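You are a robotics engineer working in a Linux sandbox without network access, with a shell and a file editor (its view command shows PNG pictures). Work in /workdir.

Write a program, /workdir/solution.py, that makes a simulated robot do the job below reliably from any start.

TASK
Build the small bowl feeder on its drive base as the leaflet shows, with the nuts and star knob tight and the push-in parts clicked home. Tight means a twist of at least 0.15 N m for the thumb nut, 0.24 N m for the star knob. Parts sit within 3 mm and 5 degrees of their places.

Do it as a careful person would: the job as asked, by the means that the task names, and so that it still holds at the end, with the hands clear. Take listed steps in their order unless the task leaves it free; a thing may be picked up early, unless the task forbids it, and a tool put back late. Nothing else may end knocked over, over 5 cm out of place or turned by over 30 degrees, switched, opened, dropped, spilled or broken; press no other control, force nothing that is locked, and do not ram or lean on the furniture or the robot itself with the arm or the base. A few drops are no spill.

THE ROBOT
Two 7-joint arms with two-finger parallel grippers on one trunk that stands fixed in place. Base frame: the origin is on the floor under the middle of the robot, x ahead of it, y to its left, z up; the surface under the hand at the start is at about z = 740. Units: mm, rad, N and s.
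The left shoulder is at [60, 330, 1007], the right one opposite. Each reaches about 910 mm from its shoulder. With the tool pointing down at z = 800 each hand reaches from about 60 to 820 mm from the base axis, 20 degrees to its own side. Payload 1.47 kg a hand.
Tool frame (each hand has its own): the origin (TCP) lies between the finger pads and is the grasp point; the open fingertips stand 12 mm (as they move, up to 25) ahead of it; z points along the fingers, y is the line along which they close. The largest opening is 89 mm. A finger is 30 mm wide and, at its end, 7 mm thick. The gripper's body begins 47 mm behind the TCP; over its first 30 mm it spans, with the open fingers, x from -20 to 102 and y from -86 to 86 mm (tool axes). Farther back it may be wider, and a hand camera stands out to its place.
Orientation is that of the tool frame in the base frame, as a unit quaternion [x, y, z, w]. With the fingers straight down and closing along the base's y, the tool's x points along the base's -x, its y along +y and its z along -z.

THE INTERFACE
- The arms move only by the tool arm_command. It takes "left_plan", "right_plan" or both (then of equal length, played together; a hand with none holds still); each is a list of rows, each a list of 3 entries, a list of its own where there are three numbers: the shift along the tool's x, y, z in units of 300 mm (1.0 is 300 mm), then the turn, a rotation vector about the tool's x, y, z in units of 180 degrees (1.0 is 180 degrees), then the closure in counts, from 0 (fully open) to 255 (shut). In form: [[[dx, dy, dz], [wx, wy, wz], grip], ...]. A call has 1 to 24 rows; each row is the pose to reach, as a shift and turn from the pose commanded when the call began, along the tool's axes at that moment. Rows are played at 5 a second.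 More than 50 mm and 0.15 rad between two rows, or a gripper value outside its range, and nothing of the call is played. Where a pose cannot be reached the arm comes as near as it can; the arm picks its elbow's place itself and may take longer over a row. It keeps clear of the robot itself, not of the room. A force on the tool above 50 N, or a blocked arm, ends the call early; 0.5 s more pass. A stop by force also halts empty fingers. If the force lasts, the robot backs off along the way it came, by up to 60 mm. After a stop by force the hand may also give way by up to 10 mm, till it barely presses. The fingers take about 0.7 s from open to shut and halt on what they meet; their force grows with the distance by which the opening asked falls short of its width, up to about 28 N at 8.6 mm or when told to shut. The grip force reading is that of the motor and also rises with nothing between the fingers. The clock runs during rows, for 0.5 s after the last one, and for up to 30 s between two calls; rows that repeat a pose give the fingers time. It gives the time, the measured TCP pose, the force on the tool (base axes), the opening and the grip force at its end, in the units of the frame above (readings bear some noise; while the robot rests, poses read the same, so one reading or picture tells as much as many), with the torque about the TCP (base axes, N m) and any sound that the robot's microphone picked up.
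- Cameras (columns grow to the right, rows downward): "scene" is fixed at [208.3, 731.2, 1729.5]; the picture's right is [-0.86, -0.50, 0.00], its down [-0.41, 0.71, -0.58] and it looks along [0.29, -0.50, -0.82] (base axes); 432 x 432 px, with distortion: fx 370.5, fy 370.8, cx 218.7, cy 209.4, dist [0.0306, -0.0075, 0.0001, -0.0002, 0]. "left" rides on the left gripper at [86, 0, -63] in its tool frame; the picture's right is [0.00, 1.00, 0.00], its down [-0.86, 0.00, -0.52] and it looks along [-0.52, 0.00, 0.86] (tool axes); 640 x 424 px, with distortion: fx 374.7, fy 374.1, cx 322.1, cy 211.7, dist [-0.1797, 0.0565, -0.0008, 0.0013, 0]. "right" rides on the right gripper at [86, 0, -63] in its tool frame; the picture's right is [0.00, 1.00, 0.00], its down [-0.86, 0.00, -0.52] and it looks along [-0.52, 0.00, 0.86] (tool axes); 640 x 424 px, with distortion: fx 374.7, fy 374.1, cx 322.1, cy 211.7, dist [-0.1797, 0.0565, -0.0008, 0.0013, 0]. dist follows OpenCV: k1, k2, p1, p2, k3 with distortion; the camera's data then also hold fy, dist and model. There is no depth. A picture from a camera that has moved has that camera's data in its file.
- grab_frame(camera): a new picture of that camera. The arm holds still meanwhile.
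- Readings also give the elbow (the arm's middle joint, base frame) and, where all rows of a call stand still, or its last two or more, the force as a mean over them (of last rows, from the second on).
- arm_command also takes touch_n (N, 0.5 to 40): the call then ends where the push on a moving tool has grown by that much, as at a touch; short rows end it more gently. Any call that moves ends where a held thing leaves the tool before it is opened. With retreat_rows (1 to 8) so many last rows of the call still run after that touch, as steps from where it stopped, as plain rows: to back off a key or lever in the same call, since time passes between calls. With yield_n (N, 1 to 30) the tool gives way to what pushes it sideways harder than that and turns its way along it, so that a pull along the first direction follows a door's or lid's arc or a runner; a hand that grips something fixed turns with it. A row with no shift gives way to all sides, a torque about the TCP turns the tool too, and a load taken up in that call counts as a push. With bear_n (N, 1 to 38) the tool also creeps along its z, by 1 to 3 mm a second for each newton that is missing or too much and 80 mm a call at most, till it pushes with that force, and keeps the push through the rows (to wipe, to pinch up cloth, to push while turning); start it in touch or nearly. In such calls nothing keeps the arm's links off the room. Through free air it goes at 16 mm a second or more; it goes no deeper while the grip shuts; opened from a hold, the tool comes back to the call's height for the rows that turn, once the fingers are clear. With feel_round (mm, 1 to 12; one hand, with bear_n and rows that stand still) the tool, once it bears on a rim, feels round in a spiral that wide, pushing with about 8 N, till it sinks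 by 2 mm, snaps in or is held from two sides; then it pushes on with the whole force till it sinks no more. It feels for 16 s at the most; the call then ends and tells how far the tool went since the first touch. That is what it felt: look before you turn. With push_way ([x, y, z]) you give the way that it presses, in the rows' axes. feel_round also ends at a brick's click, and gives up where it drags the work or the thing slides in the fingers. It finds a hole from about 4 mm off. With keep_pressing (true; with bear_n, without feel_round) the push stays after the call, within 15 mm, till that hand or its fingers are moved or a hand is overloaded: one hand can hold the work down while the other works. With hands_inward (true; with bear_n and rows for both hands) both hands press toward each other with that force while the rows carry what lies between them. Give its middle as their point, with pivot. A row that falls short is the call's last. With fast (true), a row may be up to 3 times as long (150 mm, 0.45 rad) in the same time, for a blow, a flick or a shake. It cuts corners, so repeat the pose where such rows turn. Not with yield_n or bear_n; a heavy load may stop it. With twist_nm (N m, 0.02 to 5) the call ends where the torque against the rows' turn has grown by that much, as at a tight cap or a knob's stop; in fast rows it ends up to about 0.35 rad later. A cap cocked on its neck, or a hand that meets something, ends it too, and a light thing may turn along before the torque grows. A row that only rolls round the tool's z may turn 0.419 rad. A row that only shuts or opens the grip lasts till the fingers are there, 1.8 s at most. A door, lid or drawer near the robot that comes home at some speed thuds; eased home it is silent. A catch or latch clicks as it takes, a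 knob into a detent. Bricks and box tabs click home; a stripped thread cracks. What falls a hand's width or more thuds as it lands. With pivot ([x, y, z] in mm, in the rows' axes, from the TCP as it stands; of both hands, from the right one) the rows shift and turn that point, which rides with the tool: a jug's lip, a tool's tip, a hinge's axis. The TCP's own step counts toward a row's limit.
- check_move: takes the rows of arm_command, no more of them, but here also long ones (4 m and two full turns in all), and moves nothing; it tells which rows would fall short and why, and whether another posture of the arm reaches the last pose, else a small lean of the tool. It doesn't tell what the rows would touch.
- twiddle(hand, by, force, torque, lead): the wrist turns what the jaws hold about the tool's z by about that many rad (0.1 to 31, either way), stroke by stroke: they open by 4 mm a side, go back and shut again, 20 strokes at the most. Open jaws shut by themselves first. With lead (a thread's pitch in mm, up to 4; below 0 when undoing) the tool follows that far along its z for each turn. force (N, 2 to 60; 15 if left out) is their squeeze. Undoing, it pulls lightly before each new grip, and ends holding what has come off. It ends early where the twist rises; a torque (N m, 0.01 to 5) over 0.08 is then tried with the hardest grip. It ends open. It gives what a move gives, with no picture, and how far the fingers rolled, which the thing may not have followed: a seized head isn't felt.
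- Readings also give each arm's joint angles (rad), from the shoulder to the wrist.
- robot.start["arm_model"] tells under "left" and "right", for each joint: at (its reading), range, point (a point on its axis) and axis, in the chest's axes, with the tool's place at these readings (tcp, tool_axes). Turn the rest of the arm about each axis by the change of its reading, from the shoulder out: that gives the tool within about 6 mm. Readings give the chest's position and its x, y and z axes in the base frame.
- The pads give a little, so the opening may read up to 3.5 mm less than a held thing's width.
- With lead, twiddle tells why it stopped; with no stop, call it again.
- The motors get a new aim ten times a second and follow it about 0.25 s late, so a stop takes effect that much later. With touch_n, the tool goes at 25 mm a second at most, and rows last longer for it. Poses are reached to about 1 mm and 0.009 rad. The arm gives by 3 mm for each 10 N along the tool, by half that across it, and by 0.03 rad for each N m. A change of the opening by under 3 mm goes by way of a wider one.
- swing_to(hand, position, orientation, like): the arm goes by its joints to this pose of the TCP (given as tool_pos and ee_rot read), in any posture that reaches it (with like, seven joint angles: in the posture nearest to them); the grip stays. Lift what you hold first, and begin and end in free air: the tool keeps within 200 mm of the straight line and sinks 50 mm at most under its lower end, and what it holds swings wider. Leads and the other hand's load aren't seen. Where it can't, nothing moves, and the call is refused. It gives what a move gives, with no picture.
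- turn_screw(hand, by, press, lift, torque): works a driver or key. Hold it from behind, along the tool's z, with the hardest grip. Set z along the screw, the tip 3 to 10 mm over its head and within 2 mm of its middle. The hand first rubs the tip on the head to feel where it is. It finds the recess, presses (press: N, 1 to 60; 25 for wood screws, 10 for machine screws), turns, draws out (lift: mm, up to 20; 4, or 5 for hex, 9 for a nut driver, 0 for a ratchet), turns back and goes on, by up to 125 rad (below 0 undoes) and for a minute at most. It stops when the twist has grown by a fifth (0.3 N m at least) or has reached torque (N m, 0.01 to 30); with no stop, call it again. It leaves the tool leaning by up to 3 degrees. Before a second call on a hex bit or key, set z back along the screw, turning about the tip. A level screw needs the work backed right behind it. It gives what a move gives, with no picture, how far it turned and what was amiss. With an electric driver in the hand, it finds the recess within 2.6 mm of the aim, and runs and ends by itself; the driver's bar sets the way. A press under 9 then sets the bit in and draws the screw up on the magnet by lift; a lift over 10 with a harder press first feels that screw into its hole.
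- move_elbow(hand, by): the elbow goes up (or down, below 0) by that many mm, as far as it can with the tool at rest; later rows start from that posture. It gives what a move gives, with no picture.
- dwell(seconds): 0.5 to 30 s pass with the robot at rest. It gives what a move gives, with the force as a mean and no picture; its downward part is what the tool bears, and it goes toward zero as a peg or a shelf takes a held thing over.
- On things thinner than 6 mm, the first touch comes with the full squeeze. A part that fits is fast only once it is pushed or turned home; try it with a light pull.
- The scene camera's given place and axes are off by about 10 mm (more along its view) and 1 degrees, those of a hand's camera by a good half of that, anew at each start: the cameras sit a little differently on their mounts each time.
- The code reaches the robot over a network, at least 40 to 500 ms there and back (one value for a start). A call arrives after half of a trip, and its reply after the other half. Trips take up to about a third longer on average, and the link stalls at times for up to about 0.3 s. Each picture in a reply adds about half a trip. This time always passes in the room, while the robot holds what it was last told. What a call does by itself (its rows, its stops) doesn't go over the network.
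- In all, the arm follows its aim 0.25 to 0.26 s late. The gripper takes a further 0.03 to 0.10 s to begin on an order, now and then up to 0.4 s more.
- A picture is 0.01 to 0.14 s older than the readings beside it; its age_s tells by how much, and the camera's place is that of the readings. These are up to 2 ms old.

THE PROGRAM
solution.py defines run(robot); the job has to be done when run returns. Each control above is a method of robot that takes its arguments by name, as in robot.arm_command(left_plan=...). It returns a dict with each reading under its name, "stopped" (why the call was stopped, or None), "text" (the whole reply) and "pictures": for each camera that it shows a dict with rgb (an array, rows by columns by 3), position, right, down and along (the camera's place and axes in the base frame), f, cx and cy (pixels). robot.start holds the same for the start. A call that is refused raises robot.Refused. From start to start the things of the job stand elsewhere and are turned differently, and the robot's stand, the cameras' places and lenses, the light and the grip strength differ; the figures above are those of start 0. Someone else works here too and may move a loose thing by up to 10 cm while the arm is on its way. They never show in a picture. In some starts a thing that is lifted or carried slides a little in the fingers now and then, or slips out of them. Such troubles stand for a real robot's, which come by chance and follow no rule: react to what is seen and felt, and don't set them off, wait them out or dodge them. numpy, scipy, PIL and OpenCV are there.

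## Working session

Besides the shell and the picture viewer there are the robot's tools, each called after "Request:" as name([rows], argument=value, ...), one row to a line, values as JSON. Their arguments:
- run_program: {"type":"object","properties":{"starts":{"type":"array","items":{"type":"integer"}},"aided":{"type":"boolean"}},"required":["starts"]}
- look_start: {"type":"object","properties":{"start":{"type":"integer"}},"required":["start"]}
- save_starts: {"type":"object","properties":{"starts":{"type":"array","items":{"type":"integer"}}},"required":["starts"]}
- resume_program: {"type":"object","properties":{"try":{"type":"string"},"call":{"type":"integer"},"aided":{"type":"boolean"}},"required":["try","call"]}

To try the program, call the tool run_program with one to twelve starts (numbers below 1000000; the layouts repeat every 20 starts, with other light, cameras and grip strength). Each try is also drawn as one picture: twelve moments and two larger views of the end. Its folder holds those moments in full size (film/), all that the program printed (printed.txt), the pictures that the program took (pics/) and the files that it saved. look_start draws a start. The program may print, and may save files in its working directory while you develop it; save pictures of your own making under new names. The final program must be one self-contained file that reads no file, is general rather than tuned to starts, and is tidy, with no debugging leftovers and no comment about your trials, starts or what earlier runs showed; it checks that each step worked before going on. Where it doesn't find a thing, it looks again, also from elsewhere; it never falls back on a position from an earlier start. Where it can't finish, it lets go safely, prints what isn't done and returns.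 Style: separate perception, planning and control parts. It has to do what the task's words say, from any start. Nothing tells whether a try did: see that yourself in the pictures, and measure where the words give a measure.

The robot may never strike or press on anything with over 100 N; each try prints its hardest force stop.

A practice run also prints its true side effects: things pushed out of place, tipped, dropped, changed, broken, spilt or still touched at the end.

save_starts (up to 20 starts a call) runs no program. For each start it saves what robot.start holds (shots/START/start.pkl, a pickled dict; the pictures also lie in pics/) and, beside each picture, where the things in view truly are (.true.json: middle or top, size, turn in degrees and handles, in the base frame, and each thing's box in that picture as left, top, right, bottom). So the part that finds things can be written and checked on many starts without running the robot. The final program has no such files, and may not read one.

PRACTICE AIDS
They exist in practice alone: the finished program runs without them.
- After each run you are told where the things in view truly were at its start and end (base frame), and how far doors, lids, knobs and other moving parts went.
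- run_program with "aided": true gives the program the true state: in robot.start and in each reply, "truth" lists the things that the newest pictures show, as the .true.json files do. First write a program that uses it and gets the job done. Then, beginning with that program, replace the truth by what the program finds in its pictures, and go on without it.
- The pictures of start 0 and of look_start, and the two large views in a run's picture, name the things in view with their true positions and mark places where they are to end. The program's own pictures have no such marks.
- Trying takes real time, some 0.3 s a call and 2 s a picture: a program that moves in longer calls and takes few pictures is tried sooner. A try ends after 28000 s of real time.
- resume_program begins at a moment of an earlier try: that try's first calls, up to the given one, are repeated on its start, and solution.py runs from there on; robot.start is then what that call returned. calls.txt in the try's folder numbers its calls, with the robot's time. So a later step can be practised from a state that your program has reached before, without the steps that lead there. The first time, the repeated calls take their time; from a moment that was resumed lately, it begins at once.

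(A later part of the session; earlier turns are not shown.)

```bash
cd /workdir; ls; ls src dev runs; wc -l src/*
```

```text
dev
pics
runs
shots
solution.py
src
start0
v
dev:
all.py
all2.py
ba.py
ba4.pkl
base.pkl
boot.py
build.py
cal2.py
cal3.py
cam.py
data.py
dims2.py
e1.py
e10.py
e11.py
e12.py
e2.py
e3.py
e4.py
e5.py
e6.py
e7.py
e8.py
e9.py
fake.py
feels.py
fitdims.py
flips.py
held.py
held2.py
lib.py
m_base.py
m_parts.py
mk.py
mot.py
moved.py
off.py
pics.py
rail5.py
scene.py
spy.py
src_old
stats.py
sub.py
t.py
t1.py
t2.py
t3.py
t4.py
tp.py
tr.sh
x5.pkl
x_cone.py
xl.py
xlib.py

runs:
002_start0
003_start0
004_start0
005_start9
006_start1
007_start0
007_start12
007_start2
007_start3
007_start5
007_start9
008_start1
009_start1
010_start1
011_start1
012_start1
013_start1
014_start1
015_start0
015_start1
015_start12
015_start2
015_start3
015_start5
015_start9
016_start0
016_start9
017_start0
017_start2
017_start5
017_start9
018_start1
018_start10
018_start11
018_start12
018_start13
018_start14
018_start15
018_start3
018_start4
018_start6
018_start7
018_start8
019_start11
019_start3
019_start6
020_start16
020_start17
020_start18
020_start19
020_start20
020_start25
020_start29
020_start31
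020_start32
020_start33
020_start34
020_start35

src:
00_head.py
10_solids.py
20_kit.py
22_leaflet.py
25_gripper.py
30_views.py
35_edges.py
40_search.py
50_kinematics.py
55_clearance.py
60_grasps.py
70_hand.py
80_bench.py
85_builder.py
    86 src/00_head.py
   103 src/10_solids.py
   122 src/20_kit.py
    68 src/22_leaflet.py
    25 src/25_gripper.py
   143 src/30_views.py
   197 src/35_edges.py
   229 src/40_search.py
    86 src/50_kinematics.py
   153 src/55_clearance.py
   203 src/60_grasps.py
   212 src/70_hand.py
   167 src/80_bench.py
   290 src/85_builder.py
  2084 total
```

```bash
cd /workdir; cat src/40_search.py
```

```text
def best_views(views, thing, count=4):
    """The pictures that show most of a thing, and from nearest."""
    points = place(thing.pose, thing.shape.corners[::max(1, len(thing.shape.corners) // 24)])

    def merit(view):
        shown = view.inside(view.project(points), 4) & ~hidden(points, view.eye, view.fingers)
        return shown.mean() / np.linalg.norm(view.eye - thing.middle)
    return [view for view in sorted(views, key=merit, reverse=True)[:count] if merit(view) > 0]


def firmness(colour):
    """How surely a face shows its colour; bare metal mirrors what is round it."""
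    return 0.3 if colour in ("metal", "grey") else 0.7


@cache
class Dots:
    """Dots spread over a shape's faces, with the sides from which each can be seen."""
    SIDES = Rotation.from_euler("yz", np.c_[np.arccos(np.linspace(-0.99, 0.99, 120)), 2.4 * np.arange(120)]).apply(UP)

    def __init__(self, shape):
        chance, whole = np.random.default_rng(0), Thing(shape, np.eye(4))
        corners, normals, colours = map(np.array, zip(*(
            ([ring.mean(0), ring[k - 1], ring[k]], normal, colour) for solid in shape.solids
            for ring, normal, colour in solid.faces() if colour in COLOURS for k in range(len(ring)))))
        areas = np.linalg.norm(np.cross(corners[:, 1] - corners[:, 0], corners[:, 2] - corners[:, 0]), axis=1)
        shares = areas / [np.sqrt(areas[colours == colour].sum()) for colour in colours]
        picks = chance.choice(len(areas), 260 + int(1.5 * shape.extent), p=shares / shares.sum())
        points = np.einsum("nk,nkj->nj", chance.dirichlet([1, 1, 1], len(picks)), corners[picks])
        seen = np.array([~hidden(points, shape.centre + 2000 * side, whole) & (normals[picks] @ side > -0.2)
                         for side in self.SIDES])
        keep = seen.mean(0) > 0.03
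        for hole in (hole for solid in shape.solids for hole in solid.holes if solid.closed):
            keep &= (abs(points[:, 2] - hole[0, 2]) > 0.01) | (np.linalg.norm(points - hole.mean(0), axis=1) > np.ptp(hole, axis=0)[:2].min() / 2)
        self.points, self.normals, self.seen = np.float32(points[keep]), np.float32(normals[picks[keep]]), seen[:, keep]
        self.inks = np.array([INKS.index(colour) for colour in colours[picks[keep]]])
        self.firmness = np.float32([firmness(colour) for colour in colours[picks[keep]]])
        self.keyed, self.centre = self.points[self.inks == INKS.index(shape.key)], shape.centre

    def agreement(self, poses, sketches):
        """For each pose, the evidence that its visible dots gather, and how much of them is seen."""
        gathered, shown = np.zeros((2, len(poses)))
        for sketch in sketches:
            frames = np.float32(sketch.into @ poses)
            turns, shifts = frames[:, :3, :3], frames[:, :3, 3]
            away = np.einsum("ni,nij->nj", shifts, turns) + self.centre
            sight = np.float32(-unit(away))
            cells, visible = sketch.cells(self.points @ turns.transpose(0, 2, 1) + shifts[:, None])
            weights = (sight @ self.normals.T).clip(0) * (self.seen[(sight @ self.SIDES.T).argmax(1)] & visible)
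            sharpness = min(1.0, 350 / np.linalg.norm(away, axis=1).mean()) ** 2 * 4 / len(self.points)
            gathered += sharpness * (weights * sketch.evidence(cells, self.inks, self.firmness)).sum(1)
            shown += sharpness * weights.sum(1)
        return gathered, shown


def with_colours(thing, sketches):
    """A fitted thing with a score that covers its colours as well as its edges."""
    gathered, shown = Dots(thing.shape).agreement(thing.pose[None], sketches)
    return replace(thing, score=0.65 * thing.score + 0.35 * gathered[0] / (shown[0] + 0.25))


def refine_held(load, view, sketch, sagging):
    """Fits a part in the fingers. It may have slid down, spun or swung there, but that takes clear signs unless it sags."""
    gripped, pivot = replace(load, pose=view.tool @ load.pose), upright(*view.tool[:3, 3], yaw_of(view.tool))

    def apart(a, b):
        return np.linalg.norm(place(a.pose, load.shape.corners) - place(b.pose, load.shape.corners), axis=1).max()

    def best_fit(starts, leeway):
        return max((with_colours(refine(start, [view], [], np.array(leeway), pivot, doubts), [sketch]) for start in starts
                    for doubts in ((12, 8, 5, 3, 2, 1.5, 1, 1), (4, 3, 2, 1.5, 1, 1))), key=lambda fit: fit.score)
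    slid = max((with_colours(fit, [sketch]) for fit in refine_height(gripped, [view], [], (0, -4, -8, -13, -18))
                if fit.pose[2, 3] < gripped.pose[2, 3] + 3), default=replace(gripped, score=0.0),
               key=lambda fit: fit.score - 0.003 * apart(fit, gripped))
    spins = (-0.16, -0.08, 0.08, 0.16) if load.shape.fold and PINCHES[load.shape][0].axis == "round" else ()
    turned = best_fit([gripped, slid] + [replace(slid, pose=slid.pose @ upright(yaw=spin)) for spin in spins],
                      [3, 0.5, 3, 0.05, 0.12, 0.06] if sagging else [0.05, 0.05, 1, 0.01, 0.12, 0.06 if spins else 0.01])
    if sagging or turned.score > slid.score + 0.08 and apart(turned, slid) > 3.5:
        seen = max(turned, slid, key=lambda fit: fit.score)
    else:
        seen = slid if apart(slid, gripped) > 2 else replace(slid, pose=gripped.pose)
    if seen.score < 0.25:
        swings = [pivot @ pose((0, 0, -6), (0, angle, 0)) @ inverse(pivot) @ gripped.pose for angle in np.linspace(-1.2, 1.2, 9)]
        swung = best_fit([replace(load, pose=swing) for swing in swings], [5, 0.3, 5, 0.01, 0.2, 0.01])
        seen = swung if swung.score > seen.score + 0.15 else seen
    return replace(seen, pose=inverse(view.tool) @ seen.pose)


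def fit_colours(shape, spot, sketches, standing):
    """The best few poses round a spot by their colours: upright on the table, or else any way round."""
    dots, chance = Dots(shape), np.random.default_rng(0)
    may_shift, may_turn = ([1, 1, 0], [0, 0, shape.fold > 0]) if standing else ([1, 1, 1], [1, 1, 1])

    def posed(turns, middles):
        return poses_of(turns.as_matrix(), middles - turns.apply(shape.centre))

    def merit(turns, middles):
        poses = posed(turns, middles)
        sunk = TABLE_Z - poses[:, 2, 3] - (poses[:, 2, :3] @ dots.points.T).min(1)
        return dots.agreement(poses, sketches)[0] - 0.05 * (sunk - 1).clip(0)

    count = 500 if standing else 3000
    turns = Rotation.from_rotvec(chance.uniform(-PI, PI, (count, 3)) * may_turn) if standing else Rotation.from_quat(chance.normal(size=(count, 4)))
    middles = spot + chance.normal(0, 3, (count, 3)) - turns.apply(chance.choice(dots.keyed, count) - shape.centre)
    middles[:, 2] = TABLE_Z + shape.centre[2] if standing else middles[:, 2]
    merits = merit(turns, middles)
    for boldness, kept in zip(np.geomspace(1, 0.12, 12), np.geomspace(count / 30, count / 120 + 4, 12).astype(int)):
        parents = np.repeat(np.argsort(-merits)[:kept], 16)
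        steps = boldness * chance.normal(size=(2, len(parents), 3)) * (np.arange(len(parents)) % 16 > 0)[:, None]
        turns = Rotation.from_rotvec(0.25 * steps[0] * may_turn) * turns[parents]
        middles = middles[parents] + (2 + 0.08 * shape.extent) * steps[1] * may_shift
        merits = merit(turns, middles)
        best = merits.reshape(kept, 16).argmax(1) + 16 * np.arange(kept)
        turns, middles, merits = turns[best], middles[best], merits[best]
    found = []
    for k in np.argsort(-merits):
        thing = Thing(shape, posed(turns, middles)[k])
        if merits[k] > 0.7 * merits.max() > 0 and all(thing.deviation(other.pose)[1] > 0.45 for other in found):
            found.append(thing)
    return found[:4]


def grid(area, cell):
    return np.dstack(np.meshgrid(*(np.arange(low, high, cell) for low, high in area.T), [0.0])[:3])


def patches(shape, sketches, area, levels):
    """Places where the pictures agree that a shape's key colour lies, the likeliest first."""
    cell, size = 3.0, min(np.ptp(Dots(shape).keyed, axis=0)[:2].min(), 120.0)
    points, votes = grid(area, cell), []
    for level in levels:
        gathered, shown = np.zeros((2, *points.shape[:2]), np.float32)
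        for sketch in sketches:
            cells, visible = sketch.cells(place(sketch.into, points + level * UP))
            gathered += visible * sketch.evidence(cells, INKS.index(shape.key), 0.2)
            shown += visible
        gathered, shown = (cv2.GaussianBlur(sums, (0, 0), max(2.4, size / 4) / cell) for sums in (gathered, shown))
        votes.append(gathered / (shown + 1))
    best, span = np.max(votes, 0), 2 * int(0.7 * shape.radius / cell) + 3
    peaks = (best == cv2.dilate(best, np.ones((span, span)))) & (best > 0.01)
    return (points[peaks] + np.array(levels)[np.argmax(votes, 0)[peaks], None] * UP)[np.argsort(-best[peaks])]


def overlap(a, b):
    """Whether two things would take up the same room."""
    small, large = sorted((a, b), key=lambda thing: thing.shape.extent)
    points = place(inverse(large.pose) @ small.pose, 0.7 * small.shape.skin[::3] + 0.3 * small.shape.centre)
    return np.any([(points @ solid.normals.T < solid.offsets).all(1) for solid in large.shape.solids], 0).mean() > 0.15


class Search:
    """Finds things in a set of pictures; the others that are known hide them and explain colours away."""
    SURE = 0.55

    def __init__(self, views, table, known):
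        self.views, self.table, self.known = views, table, list(known)
        self.sketches = {view: Sketch(view, table, known) for view in views}

    def identify(self, shape, spot, standing):
        """The likeliest pose of a shape at a spot, known to stand on the table or not. Its score covers colours and edges."""
        views = best_views(self.views, Thing(shape, pose(spot - shape.centre)), 5)
        sketches, fits = [self.sketches[view] for view in views], []

        def polish(guesses, leeway, doubts=(2.5, 2, 1.5, 1, 1)):
            for guess in guesses:
                thing = refine(guess, views, self.known, leeway, doubts=doubts)
                fits.append((with_colours(thing, sketches), thing.score))

        def best():
            usual = np.mean([thing.seen for thing, _ in fits] or 1) + 1
            return max(fits, default=[Thing(shape, pose(spot), 0.0)], key=lambda fit:
                       fit[0].score + 0.04 * fit[0].standing + 0.65 * (fit[1] - 0.3) * (fit[0].seen / usual - 1))[0]
        for leeway in [ON_TABLE] if standing else [ON_TABLE, FREE]:
            guesses = fit_colours(shape, spot, sketches, leeway is ON_TABLE)
            polish(guesses, leeway)
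            if 0.1 < best().score < 0.65:
                polish(guesses, leeway, (10, 6, 4, 2, 1.5, 1, 1))
        if not standing:
            polish(best().reversals(), FREE, (5, 3, 2, 1.5, 1, 1))
        return best()

    def candidates(self, shape, count, area, standing):
        heights = Dots(shape).keyed[:, 2]
        levels = [min(40.0, (heights.mean() + heights.max()) / 2)] if standing else np.arange(6, 215, 8)
        found = []
        for spot in patches(shape, self.sketches.values(), area, TABLE_Z + np.array(levels))[:count + 4]:
            sure = [thing for thing in found if thing.score > self.SURE]
            if len(sure) <= count and all(np.linalg.norm(thing.middle - spot) > shape.extent for thing in sure):
                found.append(self.identify(shape, spot, standing))
        return found

    def find(self, wanted, area, standing=True, enough=0.33):
        """Up to the wanted number of each shape within an area. Where two claim a place, the better fit wins."""
        found, lacking = [], dict(wanted)
        candidates = [thing for shape, count in wanted.items() for thing in self.candidates(shape, count, area, standing)]
        for thing in sorted(candidates, key=lambda thing: -thing.score):
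            if lacking[thing.shape] and thing.score > enough and not any(overlap(thing, other) for other in self.known + found):
                lacking[thing.shape] -= 1
                found.append(thing)
        for thing, sketch in itertools.product(found, self.sketches.values()):
            sketch.draw(thing)
        self.known += found
        return found


def find_bench(views):
    """The area of the table and the leaflet on it, from where any picture shows bare table."""
    cell, room = 4.0, np.array([[100.0, -800.0], [1060.0, 800.0]])
    points = grid(room, cell) + TABLE_Z * UP
    votes, shown = np.zeros((2, *points.shape[:2]))
    for sketch in (Sketch(view, room, []) for view in views):
        cells, visible = sketch.cells(place(sketch.into, points))
        votes, shown = votes + visible * sketch.fits[0].take(cells) / 255, shown + visible
    bare = cv2.morphologyEx(np.uint8(votes > 0.25 * shown + 0.1), cv2.MORPH_OPEN, None)
    count, _, boxes, _ = cv2.connectedComponentsWithStats(bare)
    if count < 2:
        return None, None
    left, top, width, height, _ = boxes[1 + boxes[1:, 4].argmax()]
    table = room[0] + cell * np.array([[left, top], [left + width, top + height]])
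    leaflet, around = Thing(LEAFLET, np.eye(4), 0.0), grid(cell * np.array([[-64, -64], [65, 65]]), cell)
    for yaw in np.radians(np.arange(-90, 90, 2)):
        x, y, _ = np.moveaxis(place(upright(yaw=-yaw), around), 2, 0)
        inside = (abs(x) < 97) & (abs(y) < 210)
        front, sides = (abs(x + 105) < 8) & (abs(y) < 210), (abs(x + 37) < 60) & (abs(abs(y) - 218) < 8)
        weights = np.float32(front / front.sum() / 2 + sides / sides.sum() / 2 - 2 * inside / inside.sum())
        _, score, _, (column, row) = cv2.minMaxLoc(cv2.filter2D(np.float32(bare), -1, weights, borderType=cv2.BORDER_CONSTANT))
        if score > leaflet.score:
            leaflet = Thing(LEAFLET, upright(*points[row, column], yaw), score)
    return table, leaflet if leaflet.score > 0.5 else None
```

```bash
cd /workdir; cat src/80_bench.py
```

```text
# ======================================================================================
# The job
# ======================================================================================

class Bench:
    """What is known of the table and the things on it, and the looks that keep it true."""
    ROOM = np.array([[200.0, -800.0], [1060.0, 800.0]])
    # Parts are sought from the most telling to the least; those that look alike are sought together.
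    GROUPS = [(FULL_RACK, BOWL, PLATE, COIL), (SPRING, SWITCH, RAIL, CONE), (RELAY, STAR, NUT, KNOB, SENSOR, FUSE)]

    def __init__(self, hands):
        self.hands, self.table, self.things, self.base = hands, self.ROOM, [], None

    def known(self, *apart):
        return [thing for thing in self.things if not thing.lost and thing not in apart]

    def route(self, hand, goal, opening):
        obstacles = Obstacles(self.known())
        for headroom in (120, 40):
            way = plan_route(hand.arm, obstacles, self.table, hand.tool, goal, round(max(opening, hand.opening)), None, headroom)
            if way is not None:
                return way
        return None

    def travel(self, hand, goal, opening=FULL_OPENING):
        """Takes an empty hand to a pose, once the other is out of the way."""
        for other in self.hands:
            if other is not hand:
                self.park(other)
        self.go(hand, goal, opening)

    def go(self, hand, goal, opening):
        way = self.route(hand, goal, opening)
        if way is None:
            raise Trouble(f"the {hand.side} hand has no clear way")
        if distance(hand.tool, way[0]) > 15 and opening > hand.opening + 15:
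            hand.follow(way[:1])
        hand.aim_fingers(opening)
        if abs(hand.read("joint angles")[2]) > 0.45:
            hand.follow(way[:1], way[1:])
            hand.swing(way[-1])
            hand.follow([goal])
        else:
            hand.follow(way[:1], way[1:], [goal])

    def park(self, hand):
        if distance(hand.tool, hand.arm.waiting) > 20:
            try:
                self.go(hand, hand.arm.waiting, hand.opening)
            except Trouble:
                hand.play(straight(hand.tool, shifted(hand.tool, (TABLE_Z + 300 - hand.tool[2, 3]) * UP), 5), touch_n=10)
                hand.swing(hand.arm.waiting)

    def overview(self):
        """Pictures of the whole table from above everything on it."""
        views = []
        for hand in self.hands:
            for y, facing in ((386, 1), (66, 1), (254, -1), (574, -1)):
                self.travel(hand, pointing_down([510, y * hand.arm.side, 1080], facing * hand.arm.side * PI / 2))
                views.append(hand.look())
        return views

    def looks_at(self, target, span, rolls=(2.1, 0.0, -2.1), hands=None, subject=None):
        """Pictures of a point from several sides, each by the first hand that can; of a subject, only where it shows."""
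        views, obstacles = [], Obstacles(self.known())
        hands = hands or sorted(self.hands, key=lambda hand: np.linalg.norm(hand.arm.shoulder - target))

        def shows(tool):
            corners, eye = place(subject.pose, subject.shape.corners), (tool @ MOUNT)[:3, 3]
            return np.any([hidden(corners, eye, thing) for thing in self.known(subject)], 0).mean() < 0.6
        for roll in rolls:
            choices = ((hand, tool) for hand in hands for turned in (0, 0.45, -0.45)
                       for tool in viewpoints(hand.arm, obstacles, target, span, roll * hand.arm.side + turned)
                       if (subject is None or shows(tool)) and self.route(hand, tool, FULL_OPENING) is not None)
            for hand, tool in itertools.islice(choices, 1):
                self.travel(hand, tool)
                views.append(hand.look())
        return views

    def second_looks(self):
        """Pictures of the table's quarters from other sides than in the overview."""
        corners = self.table.mean(0) + np.ptp(self.table, axis=0) * np.array([[-1, 1], [1, 1], [1, -1], [-1, -1]]) / [5, 4]
        return [view for corner in corners for view in self.looks_at(np.r_[corner, TABLE_Z], 400, (2.5, -0.5))]

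    def find_base(self):
        """Finds the table and the drive base, and learns from the base how the cameras sit. Gives the pictures."""
        views = []
        for looks in (self.overview, self.second_looks):
            views += looks()
            table, leaflet = find_bench(views)
            self.table, self.things = self.ROOM if table is None else table, [leaflet] if leaflet else []
            for self.base in Search(views, self.table, self.things).find({BASE: 1}, self.table, enough=0.2):
                calibrate([self.base], views, [], (16, 10, 6, 2))
                block_over = Thing(Shape("tall things", [block(*np.ptp(self.table, axis=0), 0, 185, "any")], "any"),
                                   upright(*self.table.mean(0), TABLE_Z))
                self.things += [block_over]
                for hand in self.hands[::-1]:
                    views += self.looks_at(place(self.base.pose, (-10, -45, 0)), 350, hands=[hand])
                calibrate([self.base], views, [], (16, 10, 6, 4, 2, 1.5, 1))
                self.table, leaflet = find_bench(views)
                self.things = [self.base, leaflet] if leaflet else [self.base]
                return views
        raise Trouble("the drive base is nowhere to be seen")

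    def survey(self):
        """Finds all that is on the table. A part that is not seen stays on the list as lost."""
        views, lacking = self.find_base(), {FULL_RACK: 1, **LOOSE}
        for looks in (list, self.second_looks):
            if any(lacking.values()):
                views += looks()
                search = Search(views, self.table, self.things)
                for group in self.GROUPS:
                    for thing in search.find({shape: lacking[shape] for shape in group if lacking[shape]}, self.table):
                        self.things.append(thing)
                        lacking[thing.shape] -= 1
        calibrate([thing for thing in self.things if thing.shape.plain], views,
                  [thing for thing in self.things if not thing.shape.plain], (2, 1, 1))
        for rack in [thing for thing in self.things if thing.shape is FULL_RACK]:
            rack.shape = RACK
            self.things += [Thing(shape, rack.pose @ at) for shape, at in IN_RACK]
        missing = [shape for shape, _ in IN_RACK] * lacking.pop(FULL_RACK) + [shape for shape in lacking for _ in range(lacking[shape])]
        self.things += [Thing(shape, upright(*self.table.mean(0), TABLE_Z), lost=True) for shape in missing]

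    def relocate(self, part):
        """Looks for a lost part: round where it was last known, from more sides, and then all over the table."""
        last = np.r_[part.middle[:2].clip(self.table[0] + 60, self.table[1] - 60), TABLE_Z + 30]
        near = np.array([last[:2] - 220, last[:2] + 220]).clip(*self.table)
        views, part.fitted = [], False
        for looks, area in ((partial(self.looks_at, last, 340), near),
                            (partial(self.looks_at, last, 400, (-1.1, 1.1), self.hands[::-1]), self.table),
                            (self.overview, self.table), (self.second_looks, self.table),
                            (partial(self.round_feeder, 260, (2.5, 1.5, 0.5, -0.5, -1.5, -2.5)), self.table)):
            views += looks()
            self.check_parts(views, last)
            for found in Search(views, self.table, self.known()).find({part.shape: 1}, area, standing=False, enough=0.25):
                if not (found.standing and found.score > Search.SURE):
                    views += self.looks_at(found.middle, 220, subject=found)
                    found = Search(best_views(views, found, 5), self.table, self.known()).identify(part.shape, found.middle, False)
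                if found.score > 0.36:
                    part.pose, part.score, part.lost = found.pose, found.score, False
                    return

    def round_feeder(self, span, rolls):
        return self.looks_at(place(self.base.pose, (-10, -60, 80)), span, rolls)

    def check_parts(self, views, spot):
        """Marks parts round a spot as lost if the pictures show that they have been knocked away."""
        for thing in self.known():
            if thing.shape in PINCHES and np.hypot(*(thing.middle - spot)[:2]) < 220:
                seen = refine(thing, best_views(views, thing, 3), self.known(thing), np.array([1, 1, 1, 0, 0, 0.02]), doubts=(2, 1))
                thing.lost = seen.seen > 250 and seen.score < 0.17

    def confirm(self, part, hand):
        """Looks at a part that the hand is about to grip, and corrects its pose. Gives the correction."""
        views, others = [hand.look()], self.known(part)
        if part.standing:
            seen = refine(part, views, others, doubts=(8, 4, 2, 1.5, 1, 1))
        else:
            seen = refine(part, views, others, np.array([2, 2, 0, 0, 0, 0]), pose(part.middle))
        if seen.score < 0.3:
            part.lost = True
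            raise Trouble(f"the {part.shape.name} is not where it was")
        if other_way := reversed_fit(seen, views, others):
            part.pose = other_way.pose
            raise Trouble(f"the {part.shape.name} lies the other way round")
        correction, part.pose = seen.pose @ inverse(part.pose), seen.pose
        return correction
```

```bash
cd /workdir; cat src/85_builder.py
```

```text
class Builder:
    """Works through the leaflet. Each round looks at where the step's part is and does what comes next for it."""
    ROUNDS = 14             # for any one step
    AWKWARD = 7.0           # the cost above which a part is rather set down on the way

    def __init__(self, robot):
        self.link = Link(robot)
        self.hands = {hand.arm: hand for hand in (Hand(self.link, side) for side in ("left", "right"))}
        self.bench, self.steps = Bench(list(self.hands.values())), leaflet_steps()
        self.parts, self.fast = {}, set()       # each step's part; the steps whose part has clicked or is tight
        self.failures, self.missing = [], set()
        self.staged = self.pressed = None       # the part last set down on the way; that last pressed on

    def undone(self):
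        return [step for step in self.steps if step not in self.parts or not self.parts[step].fitted or self.parts[step].lost]

    def build(self):
        for hand in self.hands.values():
            hand.swing(hand.arm.waiting)
        self.bench.survey()
        rounds = Counter()
        while self.undone() or self.found_wanting():
            step = self.undone()[0]
            rounds[step] += 1
            if rounds[step] > self.ROUNDS:
                raise Stuck(f"the {step.shape.name} could not be fitted")
            try:
                self.find_lost(self.part_for(step))
                if step is self.undone()[0]:
                    self.advance(step, self.parts[step])
            except Trouble as trouble:
                print(f"{step.shape.name}: {trouble}; trying again")

    def found_wanting(self):
        """Looks the finished feeder over, and tells whether a part has come out of its place."""
        views = self.bench.round_feeder(330, (2.1, 0.0, -2.1))
        self.bench.check_parts(views, self.bench.base.middle)
        return bool(self.undone())

    def find_lost(self, needed):
        """Looks for all lost parts, since the hands have to keep clear of them; only the one needed has to turn up."""
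        for part in sorted(self.bench.things, key=lambda thing: thing is not needed):
            if part.lost and (part is needed or part not in self.missing):
                self.bench.relocate(part)
                if part.lost:
                    self.missing.add(part)
            if needed.lost:
                raise Stuck(f"the {needed.shape.name} is nowhere to be seen")

    def part_for(self, step):
        if step not in self.parts:
            spare = [thing for thing in self.bench.things if thing.shape is step.shape and thing not in self.parts.values()]
            self.parts[step] = min(spare, key=lambda thing: (thing.lost, distance(thing.pose, self.seat(step))))
            self.failures, self.link.latched = [], False
        return self.parts[step]

    def seat(self, step):
        """Where a step's part belongs, given where the parts under it really are."""
        seat = self.bench.base.pose @ step.seat
        if not step.rests_on:
            return seat
        tops = [under.shape.corners[under.shape.corners[:, 2] > 0.5 * under.shape.height] for under in step.rests_on]
        ideal = np.vstack([place(self.bench.base.pose @ under.seat, top) for under, top in zip(step.rests_on, tops)])
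        real = np.vstack([place(self.parts[under].pose, top) for under, top in zip(step.rests_on, tops)])
        turn = Rotation.align_vectors(real - real.mean(0), ideal - ideal.mean(0))[0]
        position = real.mean(0) + turn.apply(seat[:3, 3] - ideal.mean(0))
        return upright(*position[:2], seat[2, 3], yaw_of(turn.as_matrix() @ seat[:3, :3]))

    def progress(self, step, part):
        """Whether a part has entered its seat, whether it sits square in it, and whether it is home."""
        seat = self.seat(step)
        *aside, height = part.pose[:3, 3] - seat[:3, 3]
        angle = np.arccos(part.pose[2, 2].clip(-1, 1)) if step.pitch else part.deviation(seat)[1]
        entered = np.hypot(*aside) < 3.5 and -3 < height < step.entry - 1.5 and angle < 0.2
        square = entered and np.hypot(*aside) < 2.2 and angle < 0.07
        return entered, square, square and abs(height) < 2

    def advance(self, step, part):
        entered, square, home = self.progress(step, part)
        if not entered:
            self.fast.discard(step)
        elif step.clicks and self.link.latched:
            self.fast.add(step)
        if home and (step in self.fast or not (step.clicks or step.pitch)):
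            part.fitted, part.pose = True, self.aligned(step, part.pose)
            print(f"{step.shape.name}: fitted")
        elif entered and step.pitch:
            self.tighten(step, part)
        elif square and step.clicks and part.score > 0.37 and self.pressed is not part:
            self.press_home(step, part)
        else:
            self.transfer(step, part)

    def aligned(self, step, actual):
        """Of the poses that look like the actual one, that nearest to the step's seat."""
        turn = yaw_of(self.seat(step)) - yaw_of(actual)
        return actual @ upright(yaw=turn - (wrap(turn, 2 * PI / step.shape.fold) if step.shape.fold else 0))

    def planner(self, part):
        return Planner(list(self.hands), self.bench.table, self.bench.known(part), self.failures)

    def carry_route(self, part, plan, start, rise):
        load = self.hands[plan.arm].load or Thing(part.shape, inverse(plan.grasp.pose))
        return plan_route(plan.arm, Obstacles(self.bench.known(part)), self.bench.table, start, shifted(plan.goal, rise * UP),
                          round(plan.grasp.pinch.width), load)

    def workable(self, part, plans, rise, dearest=np.inf):
        """The first of the plans for which there are ways to the part and from there to its goal."""
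        for plan in itertools.islice(itertools.takewhile(lambda plan: plan.cost < dearest, plans), 25):
            hand, hover = self.hands[plan.arm], backed_off(plan.pick, plan.grasp.standoff)
            if (self.carry_route(part, plan, plan.pick, rise) is not None
                    and (hand.load or self.bench.route(hand, hover, plan.grasp.opening) is not None)):
                return plan
        return None

    def at_seat(self, step, part):
        return distance(part.pose, self.seat(step)) < step.entry and part.pose[2, 2] > 0.9

    def choose(self, step, part):
        """A plan for a part, and whether it ends in the seat or on open table."""
        planner, seat = self.planner(part), self.seat(step)
        if self.at_seat(step, part) or part.shape.height > 150 or part.standing and self.staged is part:
            dearest = np.inf
        else:
            dearest = self.AWKWARD * part.standing
        for plans, to_seat, limit in ((planner.to_seat, True, dearest), (planner.to_table, False, np.inf), (planner.to_seat, True, np.inf)):
            plan = limit and self.workable(part, plans(part, seat), step.rise if to_seat else 14, limit)
            if plan:
                return plan, to_seat
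        part.lost = True
        raise Trouble("there is no way to grip it")

    def transfer(self, step, part):
        """Takes a part to its seat or, if it cannot go there as it lies, stands it on open table."""
        (plan, to_seat), at_seat = self.choose(step, part), self.at_seat(step, part)
        hand, sagging = self.hands[plan.arm], np.hypot(*(part.middle - plan.pick[:3, 3])[:2]) > 40
        self.pick_up(part, plan)
        self.fast.discard(step)
        self.pressed, self.link.latched = None, self.link.latched and at_seat
        try:
            if to_seat:
                self.try_seat(step, part, plan, sagging)
            if hand.load:
                self.set_down(step, part, None if to_seat else plan, replace(plan.grasp, pose=inverse(hand.load.pose)), hand)
        except Slipped:
            part.pose, part.lost, hand.load = hand.tool @ hand.load.pose, True, None
            raise
        except Trouble:
            if hand.load:
                part.pose = hand.abandon()
            part.lost = True
            raise

    def pick_up(self, part, plan):
        hand, grasp = self.hands[plan.arm], plan.grasp
        self.failures.append(plan.pick)
        self.bench.travel(hand, backed_off(plan.pick, grasp.standoff), grasp.opening)
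        goal = self.bench.confirm(part, hand) @ plan.pick
        if distance(goal, plan.pick) > 4:
            self.failures.pop()
            raise Trouble("it has been moved")
        hand.approach(goal)
        hand.grip(part.shape, grasp, goal)
        self.failures.pop()

    def carry(self, part, plan, rise, sagging):
        """Carries the load to a little over its goal, and looks how it hangs in the fingers there."""
        hand = self.hands[plan.arm]
        way = self.carry_route(part, plan, hand.tool, rise)
        if way is None:
            raise Trouble("there is no way to carry it")
        hand.follow(way[:1], way[1:], [shifted(plan.goal, rise * UP)])
        view = hand.look()
        seen = refine_held(hand.load, view, Sketch(view, self.bench.table, self.bench.known(part)), sagging)
        if seen.score > 0.22:
            hand.load = seen
        return view

    def try_seat(self, step, part, plan, sagging):
        """Carries the load to its seat and fits it there; if that fails it stays in the hand."""
        hand = self.hands[plan.arm]
        turn = inverse(self.seat(step)) @ plan.goal @ inverse(plan.grasp.pose)
        try:
            view = self.carry(part, plan, step.rise, sagging)
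            if hand.load.deviation(inverse(plan.grasp.pose))[1] > 0.25:
                raise Trouble("it has swung in the fingers")
            self.remeasure([view], part, [Thing(part.shape, hand.tool @ hand.load.pose)])
            hand.insert(self.seat(step) @ turn, step)
        except Slipped:
            raise
        except Trouble as trouble:
            print(f"{step.shape.name}: {trouble}; setting it down")
            self.failures.append(plan.goal)
            return
        part.pose = hand.tool @ hand.load.pose
        hand.let_go(plan.grasp)
        self.inspect(step, part, hand)

    def set_down(self, step, part, plan, grasp, hand):
        """Stands the load on the table, by a plan or wherever there is room."""
        if plan is None:
            part.pose = hand.tool @ inverse(grasp.pose)
            plan = self.workable(part, self.planner(part).to_table(replace(part), self.seat(step), (hand, grasp)), 14)
        if plan is None:
            raise Trouble("there is no way to the table")
        self.carry(part, plan, 14, False)
        hand.feel(shifted(plan.goal, -1 * UP), 2.5, 2.5)
        released = hand.tool @ hand.load.pose
        part.pose, self.staged = released, part
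        hand.let_go(grasp)
        part.pose = upright(*released[:2, 3], TABLE_Z, yaw_of(released))
        seen = refine(part, [hand.look()], self.bench.known(part), doubts=(12, 6, 3, 2, 1.5, 1, 1))
        part.pose, part.lost = seen.pose, released[2, 2] < 0.9 or seen.score < 0.42

    def remeasure(self, views, part, covers=()):
        """Corrects the poses of the fitted parts that others are still to rest on."""
        for under in {under for step in self.undone() for under in step.rests_on} - set(self.undone()):
            thing = self.parts[under]
            seen = refine_seated(thing, views, self.bench.known(thing, *[part] * len(covers)) + list(covers))
            if seen.score > 0.33 and seen.seen > 200 and distance(seen.pose, thing.pose) < 2.5:
                thing.pose = halfway(thing.pose, seen.pose)

    def inspect(self, step, part, hand):
        """Looks how a part sits that has been let go of in its seat; if it may have caught askew, from more sides."""
        views, seat, others = [hand.look()], self.seat(step), self.bench.known(part)
        spins = (0, 0.35, -0.35) if step.pitch and part.shape.fold else (0,)
        seen = refine_placed(part, views, others, seat, spins)
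        entered, _, home = self.progress(step, seen)
        if step.clicks or seen.score < 0.3 or not (entered if step.pitch else home):
            views += self.bench.looks_at(part.middle, 170 + part.shape.extent, (1.2, -1.2), [hand], part)
            seen = refine_placed(part, views, others, seat, spins)
            askew = refine_askew(seen, views, others)
            seen = askew if askew.score > seen.score + 0.08 else seen
        part.pose, part.score, part.lost = seen.pose, seen.score, seen.score < 0.27
        self.remeasure(views, part)

    def from_above(self, part, tools, grasp):
        """Brings the best hand over the best of some upright poses of the tool, and gives both."""
        stances = self.planner(part).stances(tools, grasp, list(self.hands))
        choices = sorted(((cost + 0.3 * abs(wrist) + distance(self.hands[arm].tool, tool) / 300, arm, tool)
                          for arm in stances for tool, cost, wrist in stances[arm]), key=lambda choice: choice[0])
        for _, arm, tool in choices:
            hand, hover = self.hands[arm], backed_off(tool, grasp.standoff)
            if self.bench.route(hand, hover, grasp.opening) is not None:
                self.bench.travel(hand, hover, grasp.opening)
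                return hand, tool
        raise Trouble("no hand gets at it")

    def tighten(self, step, part):
        """Screws down a part that sits on its stud."""
        seat, pinch = self.seat(step), PINCHES[part.shape][0]
        grasp = Grasp(part.shape, pinch, pointing_down(pinch.point + (fingertip(pinch.width) - pinch.depth + 1.5) * UP, 0), 0)
        at = upright(*seat[:2, 3], part.pose[2, 3], yaw_of(part.pose))
        hand, tool = self.from_above(part, at @ symmetries(part.shape) @ grasp.pose, grasp)
        hand.approach(tool)
        if hand.screw(shifted(tool, seat[:3, 3] - at[:3, 3]), step):
            self.fast.add(step)
        part.pose = upright(*seat[:3, 3], yaw_of(hand.tool @ inverse(grasp.pose)))
        hand.follow([backed_off(hand.tool, grasp.standoff)])
        self.inspect(step, part, hand)

    def press_home(self, step, part):
        """Presses on a part that has entered its seat but has not clicked."""
        seat, top = self.seat(step), (0, 0, part.shape.height)
        grasp = Grasp(part.shape, Pinch(top, "round", 0, 0), pointing_down(top + fingertip(0) * UP, 0), 0)
        hand, tool = self.from_above(part, upright(*part.pose[:3, 3]) @ symmetries(KNOB) @ grasp.pose, grasp)
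        hand.press(shifted(tool, (seat[2, 3] - part.pose[2, 3]) * UP))
        self.pressed = part
        hand.follow([backed_off(hand.tool, grasp.standoff)])
        hand.set_fingers(60)
        self.inspect(step, part, hand)

    def withdraw(self):
        """Takes both hands away, having let go of anything that they still hold."""
        for hand in self.hands.values():
            with suppress(Trouble):
                if hand.load:
                    hand.abandon()
                self.bench.park(hand)


def run(robot):
    builder = Builder(robot)
    try:
        builder.build()
    except (Trouble, Stuck) as trouble:
        print(f"Stopping: {trouble}.")
    builder.withdraw()
    undone = [step.shape.name for step in builder.undone()]
    print("Not fitted: " + ", ".join(undone) + "." if undone else "The feeder is built.")
```

```bash
cd /workdir; cat src/70_hand.py src/22_leaflet.py
```

```text
# ======================================================================================
# Control
# ======================================================================================

class Trouble(Exception):
    """Something that did not work out as planned."""


class Slipped(Trouble):
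    """A part has left the fingers."""


class Stuck(Exception):
    """The job cannot go on."""


class Link:
    """The robot, its latest readings, and whether the last catch that it heard took or let go."""

    def __init__(self, robot):
        self.robot, self.reading, self.latched = robot, robot.start, False

    def call(self, control, **arguments):
        try:
            self.reading = getattr(self.robot, control)(**arguments)
        except self.robot.Refused as refusal:
            raise Trouble(f"{control} was refused: {refusal}") from refusal
        for sound in re.findall("snap|pop", str(self.reading.get("heard"))):
            self.latched = sound == "snap"
        return self.reading


class Hand:
    """One arm with its gripper and its camera."""
    SHUT = 255
    GIVE = np.array([0.15, 0.15, 0.3])      # mm by which the arm yields for each newton
    HOPS = np.vstack([[0, 0, 0], circle(1.2, 0, sides=5), circle(2.5, 0, sides=7)])

    def __init__(self, link, side):
        self.link, self.side = link, side
        chest = np.eye(4)
        chest[:3] = np.c_[np.transpose(link.reading["chest axes"]), link.reading["chest position"]]
        self.arm = Arm(link.reading["arm_model"][side], chest)
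        self.camera = Camera()
        self.closure = 0
        self.load = None        # the part in the fingers, with its pose in the tool's frame

    def read(self, name):
        return self.link.reading[f"{self.side}_{name}"]

    @property
    def tool(self):
        return pose(self.read("tool_pos"), Rotation.from_quat(self.read("ee_rot")).as_rotvec())

    @property
    def opening(self):
        return self.read("gripper_width")

    def look(self):
        picture = self.link.robot.grab_frame(camera=self.side)["pictures"][self.side]
        return View(picture, self.camera, self.tool, self.opening)

    def play(self, way, **options):
        """Passes through poses of the tool, and tells whether nothing stopped it."""
        for first in range(0, len(way), 23):
            into = inverse(self.tool)
            rows = [[((into @ tool)[:3, 3] / 300).tolist(), (rotation_vector(into @ tool) / PI).tolist(), self.closure]
                    for tool in way[first:first + 23]]
            stopped = self.link.call("arm_command", **{f"{self.side}_plan": rows}, **options)["stopped"]
            if self.load and (self.opening < 1.5 or "left the tool" in str(stopped)):
                raise Slipped(f"the {self.load.shape.name} slipped out of the fingers")
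            if stopped:
                return False
        return True

    def follow(self, *legs):
        """Goes through free air, with a short halt after each leg so as not to cut the corner."""
        way, end = [], self.tool
        for leg in legs:
            rows = paced([end, *leg], 24 if self.load else 44)
            way, end = way + rows + rows[-1:] * (len(rows) > 1), rows[-1]
        through = self.play(way)
        if through and distance(self.tool, end) > 4:
            through = self.play(straight(self.tool, end, 20) + [end]) and distance(self.tool, end) < 10
        if not through:
            raise Trouble(f"the {self.side} arm did not get through: {self.link.reading['stopped'] or 'out of reach'}")

    def settle(self, goal):
        """Corrects the pose till the readings show the goal."""
        for _ in range(3):
            if distance(self.tool, goal) < 0.5 and np.linalg.norm(rotation_vector(inverse(self.tool) @ goal)) < 0.006:
                break
            self.play(straight(self.tool, goal, 20) + [goal])

    def feel(self, goal, force, step):
        """Goes straight towards a pose till it meets that much force; tells whether it met none."""
        return self.play(straight(self.tool, goal, step), touch_n=force)

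    def swing(self, goal):
        """Goes to a pose by the joints, which also brings the elbow back up."""
        self.link.call("swing_to", hand=self.side, position=goal[:3, 3].tolist(), like=self.arm.solve(goal[None])[0][0].tolist(),
                       orientation=Rotation.from_matrix(goal[:3, :3]).as_quat().tolist())

    def aim_fingers(self, opening):
        self.closure = int(np.clip(round(self.SHUT * (1 - opening / FULL_OPENING)), 0, self.SHUT))

    def set_fingers(self, opening):
        self.aim_fingers(opening)
        self.play([self.tool])

    def approach(self, goal):
        """Brings the empty fingers to a pose along their own line, minding any touch."""
        lined_up = backed_off(goal, -place(inverse(goal), self.tool[:3, 3])[2])
        if distance(self.tool, lined_up) > 1.5:
            self.follow([lined_up])
        if self.feel(goal, 5, 5.0):
            self.settle(goal)
        elif distance(self.tool, goal) > 1.5:
            self.follow([lined_up])
            raise Trouble("the fingers met something on their way in")

    def grip(self, shape, grasp, goal):
        """Shuts the fingers, which have been brought to a goal, on a part."""
        self.set_fingers(0)
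        if abs(self.opening - grasp.pinch.width) > 2.5 + 0.08 * grasp.pinch.width:
            width = self.opening
            self.let_go(grasp)
            raise Trouble(f"the fingers shut to {width:.0f} mm, which does not fit the {shape.name}")
        miss = inverse(self.tool) @ goal
        self.load = Thing(shape, pose(miss[:3, 3] * [1, 0, 1], rotation_vector(miss) * [0, 1, 0]) @ inverse(grasp.pose))

    def let_go(self, grasp):
        """Opens the fingers and draws them back clear of the part."""
        self.load = None
        self.set_fingers(grasp.opening)
        self.follow([backed_off(self.tool, grasp.standoff)])

    def abandon(self):
        """Lowers the load till it rests on whatever is under it, lets go and rises. Gives where it was left."""
        load, self.load, start = self.load, None, self.tool
        self.feel(shifted(start, (TABLE_Z - start[2, 3]) * UP), 3, 4.0)
        left = self.tool @ load.pose
        self.set_fingers(self.opening + SPARE_OPENING)
        self.feel(shifted(start, 30 * UP), 10, 5.0)
        return left

    def give_way(self, least):
        """Yields to the force on the tool, if it is over the least that matters."""
        force = np.array(self.read("ft_force"))
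        if np.linalg.norm(force) > least:
            self.play([shifted(self.tool, self.GIVE * force)])

    def push(self, goal, force):
        """Pushes down to a little below a pose's height, giving way to what presses from the side."""
        sideways = np.array(self.read("ft_force")) * [1, 1, 0]
        down = min(0.0, goal[2, 3] - self.tool[2, 3]) - 2 - self.GIVE[2] * force
        self.feel(shifted(self.tool, self.GIVE * sideways * (np.linalg.norm(sideways) > 2) + down * UP), force, 1.5)
        self.give_way(6)

    def insert(self, seat, step):
        """Lowers the load into its seat; where it lands on the rim, tries again a little to the side."""
        goal, hover = seat @ inverse(self.load.pose), max(step.entry, step.passage) + 2.5
        self.link.latched = False

        def height():
            return self.tool[2, 3] - goal[2, 3]

        def entered():
            return self.link.latched and step.clicks or height() < step.entry - 3.5
        if not self.feel(shifted(goal, hover * UP), 3, 3.0):
            hover = max(hover, height() + 2.5)
        for hop in self.HOPS:
            self.settle(shifted(goal, hop + hover * UP))
            if self.feel(shifted(goal, hop - 5 * UP), 3, 2.5) and not self.link.latched:
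                raise Trouble(f"the {step.shape.name} met nothing in its seat")
            for force in (8, 12) if step.clicks else (5, 5):
                if not entered() and height() < step.entry - 0.3:
                    self.push(goal, force)
            if entered() and (step.pitch or self.push_home(goal, step.clicks)):
                return
            hover = max(step.entry, height()) + 2.5
            self.follow([shifted(self.tool, (hover - height()) * UP)])
        raise Trouble(f"the {step.shape.name} did not find its seat")

    def push_home(self, goal, clicks):
        """Pushes ever harder till the load is down or has clicked. Tells whether it may be let go."""
        for force in (8, 12, 16, 20, 26):
            self.push(goal, force)
            down = self.tool[2, 3] < goal[2, 3] + 2.5
            if self.link.latched if clicks else down:
                return True
        return down or not clicks

    def press(self, goal):
        """Presses straight down with shut fingertips, which stand just over a part, till it clicks or goes no deeper."""
        self.feel(shifted(goal, -2 * UP), 3, 3.0)
        for force in (12, 20, 26):
            self.feel(shifted(goal, -(2 + self.GIVE[2] * force) * UP), force, 1.5)
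            if self.link.latched:
                break

    def screw(self, home, step):
        """Turns a part between the open fingers till it is tight; home is where the tool will then be."""
        height = self.tool[2, 3] - home[2, 3]
        for _ in range(5):
            reply = self.link.call("twiddle", hand=self.side, by=20.0, lead=step.pitch, torque=step.torque)
            self.aim_fingers(self.opening)
            if reply["stopped"]:
                return "torque" in reply["stopped"]
            height = max(0.0, height - step.pitch * abs(reply["fingers rolled"]) / (2 * PI))
            self.settle(pointing_down(home[:3, 3] + height * UP, tool_yaw(self.tool)))
        return False
@dataclass(frozen=True)
class Pinch:
    """A place where a part can be held."""
    point: tuple            # comes to lie between the pads
    axis: str               # the line along which they close: "x", "y", "z", or "round" for any level one
    width: float
    depth: float            # how far the fingertips should reach past the point
    floor: float = -np.inf  # the height in the part below which the fingers may not go
    firm: bool = True       # whether the hold is good enough for fitting the part, not just for fetching it


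PINCHES = {
    KNOB: [Pinch((0, 0, 11), "round", 23.4, 6)],
    FUSE: [Pinch((0, 0, 21), "round", 16.4, 6)],
    RELAY: [Pinch((0, 0, 25), "y", 28, 10), Pinch((0, 0, 25), "x", 22, 10)],
    COIL: [Pinch((0, 0, 44), "round", 48, 14), Pinch((0, 0, 32), "round", 48, 10)],
    SPRING: [Pinch((7.1, 0, 69), axis, 21.7, 11) for axis in "yx"],
    PLATE: [Pinch((0, 0, 23), "round", 37.6, 11)],
    NUT: [Pinch((0, 0, 10), "round", 21.4, 5)],
    BOWL: [Pinch((78, 0, 36), "x", 5, 13, floor=22.5)],
    CONE: [Pinch((0, 0, 5), "round", 52, 3.3)],
    STAR: [Pinch((0, 0, 22), "y", 36, 7)],
    PILLAR: [Pinch((0, 0, z), "round", 16, 14) for z in (150, 125)],
    RAIL: [*[Pinch((x, 7.1, 6), "y", 37.9, 4) for x in (0, 35, -35)], Pinch((0, 13, 8.2), "z", 16.4, 6),
           Pinch((0, 7.9, 11), "y", 36.2, 5, firm=False), Pinch((0, -6, 13), "x", 20.3, 3, firm=False)],
    SENSOR: [Pinch((0, 0, 22), "y", 12, 9), Pinch((0, 0, 22), "x", 16, 9)],
    POST: [Pinch((0, 0, z), "y", 14, 14) for z in (164, 135)],
    SWITCH: [Pinch((0, 0, 30), "y", 27.5, 12), Pinch((0, 0, 16), "x", 27.5, 8), Pinch((0, 0, 22), "z", 44, 8),
             *[Pinch((0, y, 24), "x", 27.5, 4, firm=False) for y in (8, -8)]],
}


@dataclass(eq=False)
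class Step:
    """The fitting of one part."""
    shape: Shape
    seat: np.ndarray        # its place, in the frame of the drive base
    entry: float            # how far above that place it stays if it lands on the rim
    rests_on: tuple = ()    # the steps whose parts give it its place, if not the base
    clicks: bool = False
    pitch: float = 0.0      # of its thread, if it is screwed on
    torque: float = 0.0     # N m, a little over what counts as tight
    passage: float = 0.0    # the height of a stud that it has to pass before it enters

    @property
    def rise(self):
        """How high over its place the part is brought."""
        return max(self.entry, self.passage) + 14


def leaflet_steps():
    """The steps in the order of the leaflet."""
    panel = [Step(KNOB, upright(-32, -170, 46), 12.3, clicks=True),
             Step(FUSE, upright(13, -170, 45), 12.2, clicks=True),
             Step(RELAY, upright(58, -170, 46), 9.1, clicks=True)]
    coil = Step(COIL, upright(0, 0, 40), 74.5)
    springs = [Step(SPRING, upright(yaw=k * 2 * PI / 3) @ upright(52, 0, 40, -PI / 2), 14) for k in range(3)]
    plate = Step(PLATE, upright(0, 0, 116, np.radians(-7.67)), 21.5, tuple(springs))
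    nuts = [Step(NUT, spring.seat @ upright(7.1, 0, 84), 13.2, (spring,), pitch=1.0, torque=0.2) for spring in springs]
    bowl = Step(BOWL, upright(0, 0, 148, -PI / 2), 8, (plate,), passage=34)
    cone = Step(CONE, upright(0, 0, 158), 24, (plate,))
    star = Step(STAR, upright(0, 0, 170), 12.5, (plate,), pitch=1.25, torque=0.3)
    pillars = [Step(PILLAR, upright(-91.6, y, 12), 19.9, clicks=True) for y in (-85, -155)]
    rail = Step(RAIL, upright(-91.6, -120, 177.1, -PI / 2), 12.5, tuple(pillars))
    sensor = Step(SENSOR, rail.seat @ upright(0, -1.4, 8.2), 8.2, (rail,), clicks=True)
    post = Step(POST, upright(35, -105, 12), 31.5)
    switch = Step(SWITCH, upright(35, -105, 170, PI / 2), 22, (post,))
    return [*panel, coil, *springs, plate, *nuts, bowl, cone, star, *pillars, rail, sensor, post, switch]
```

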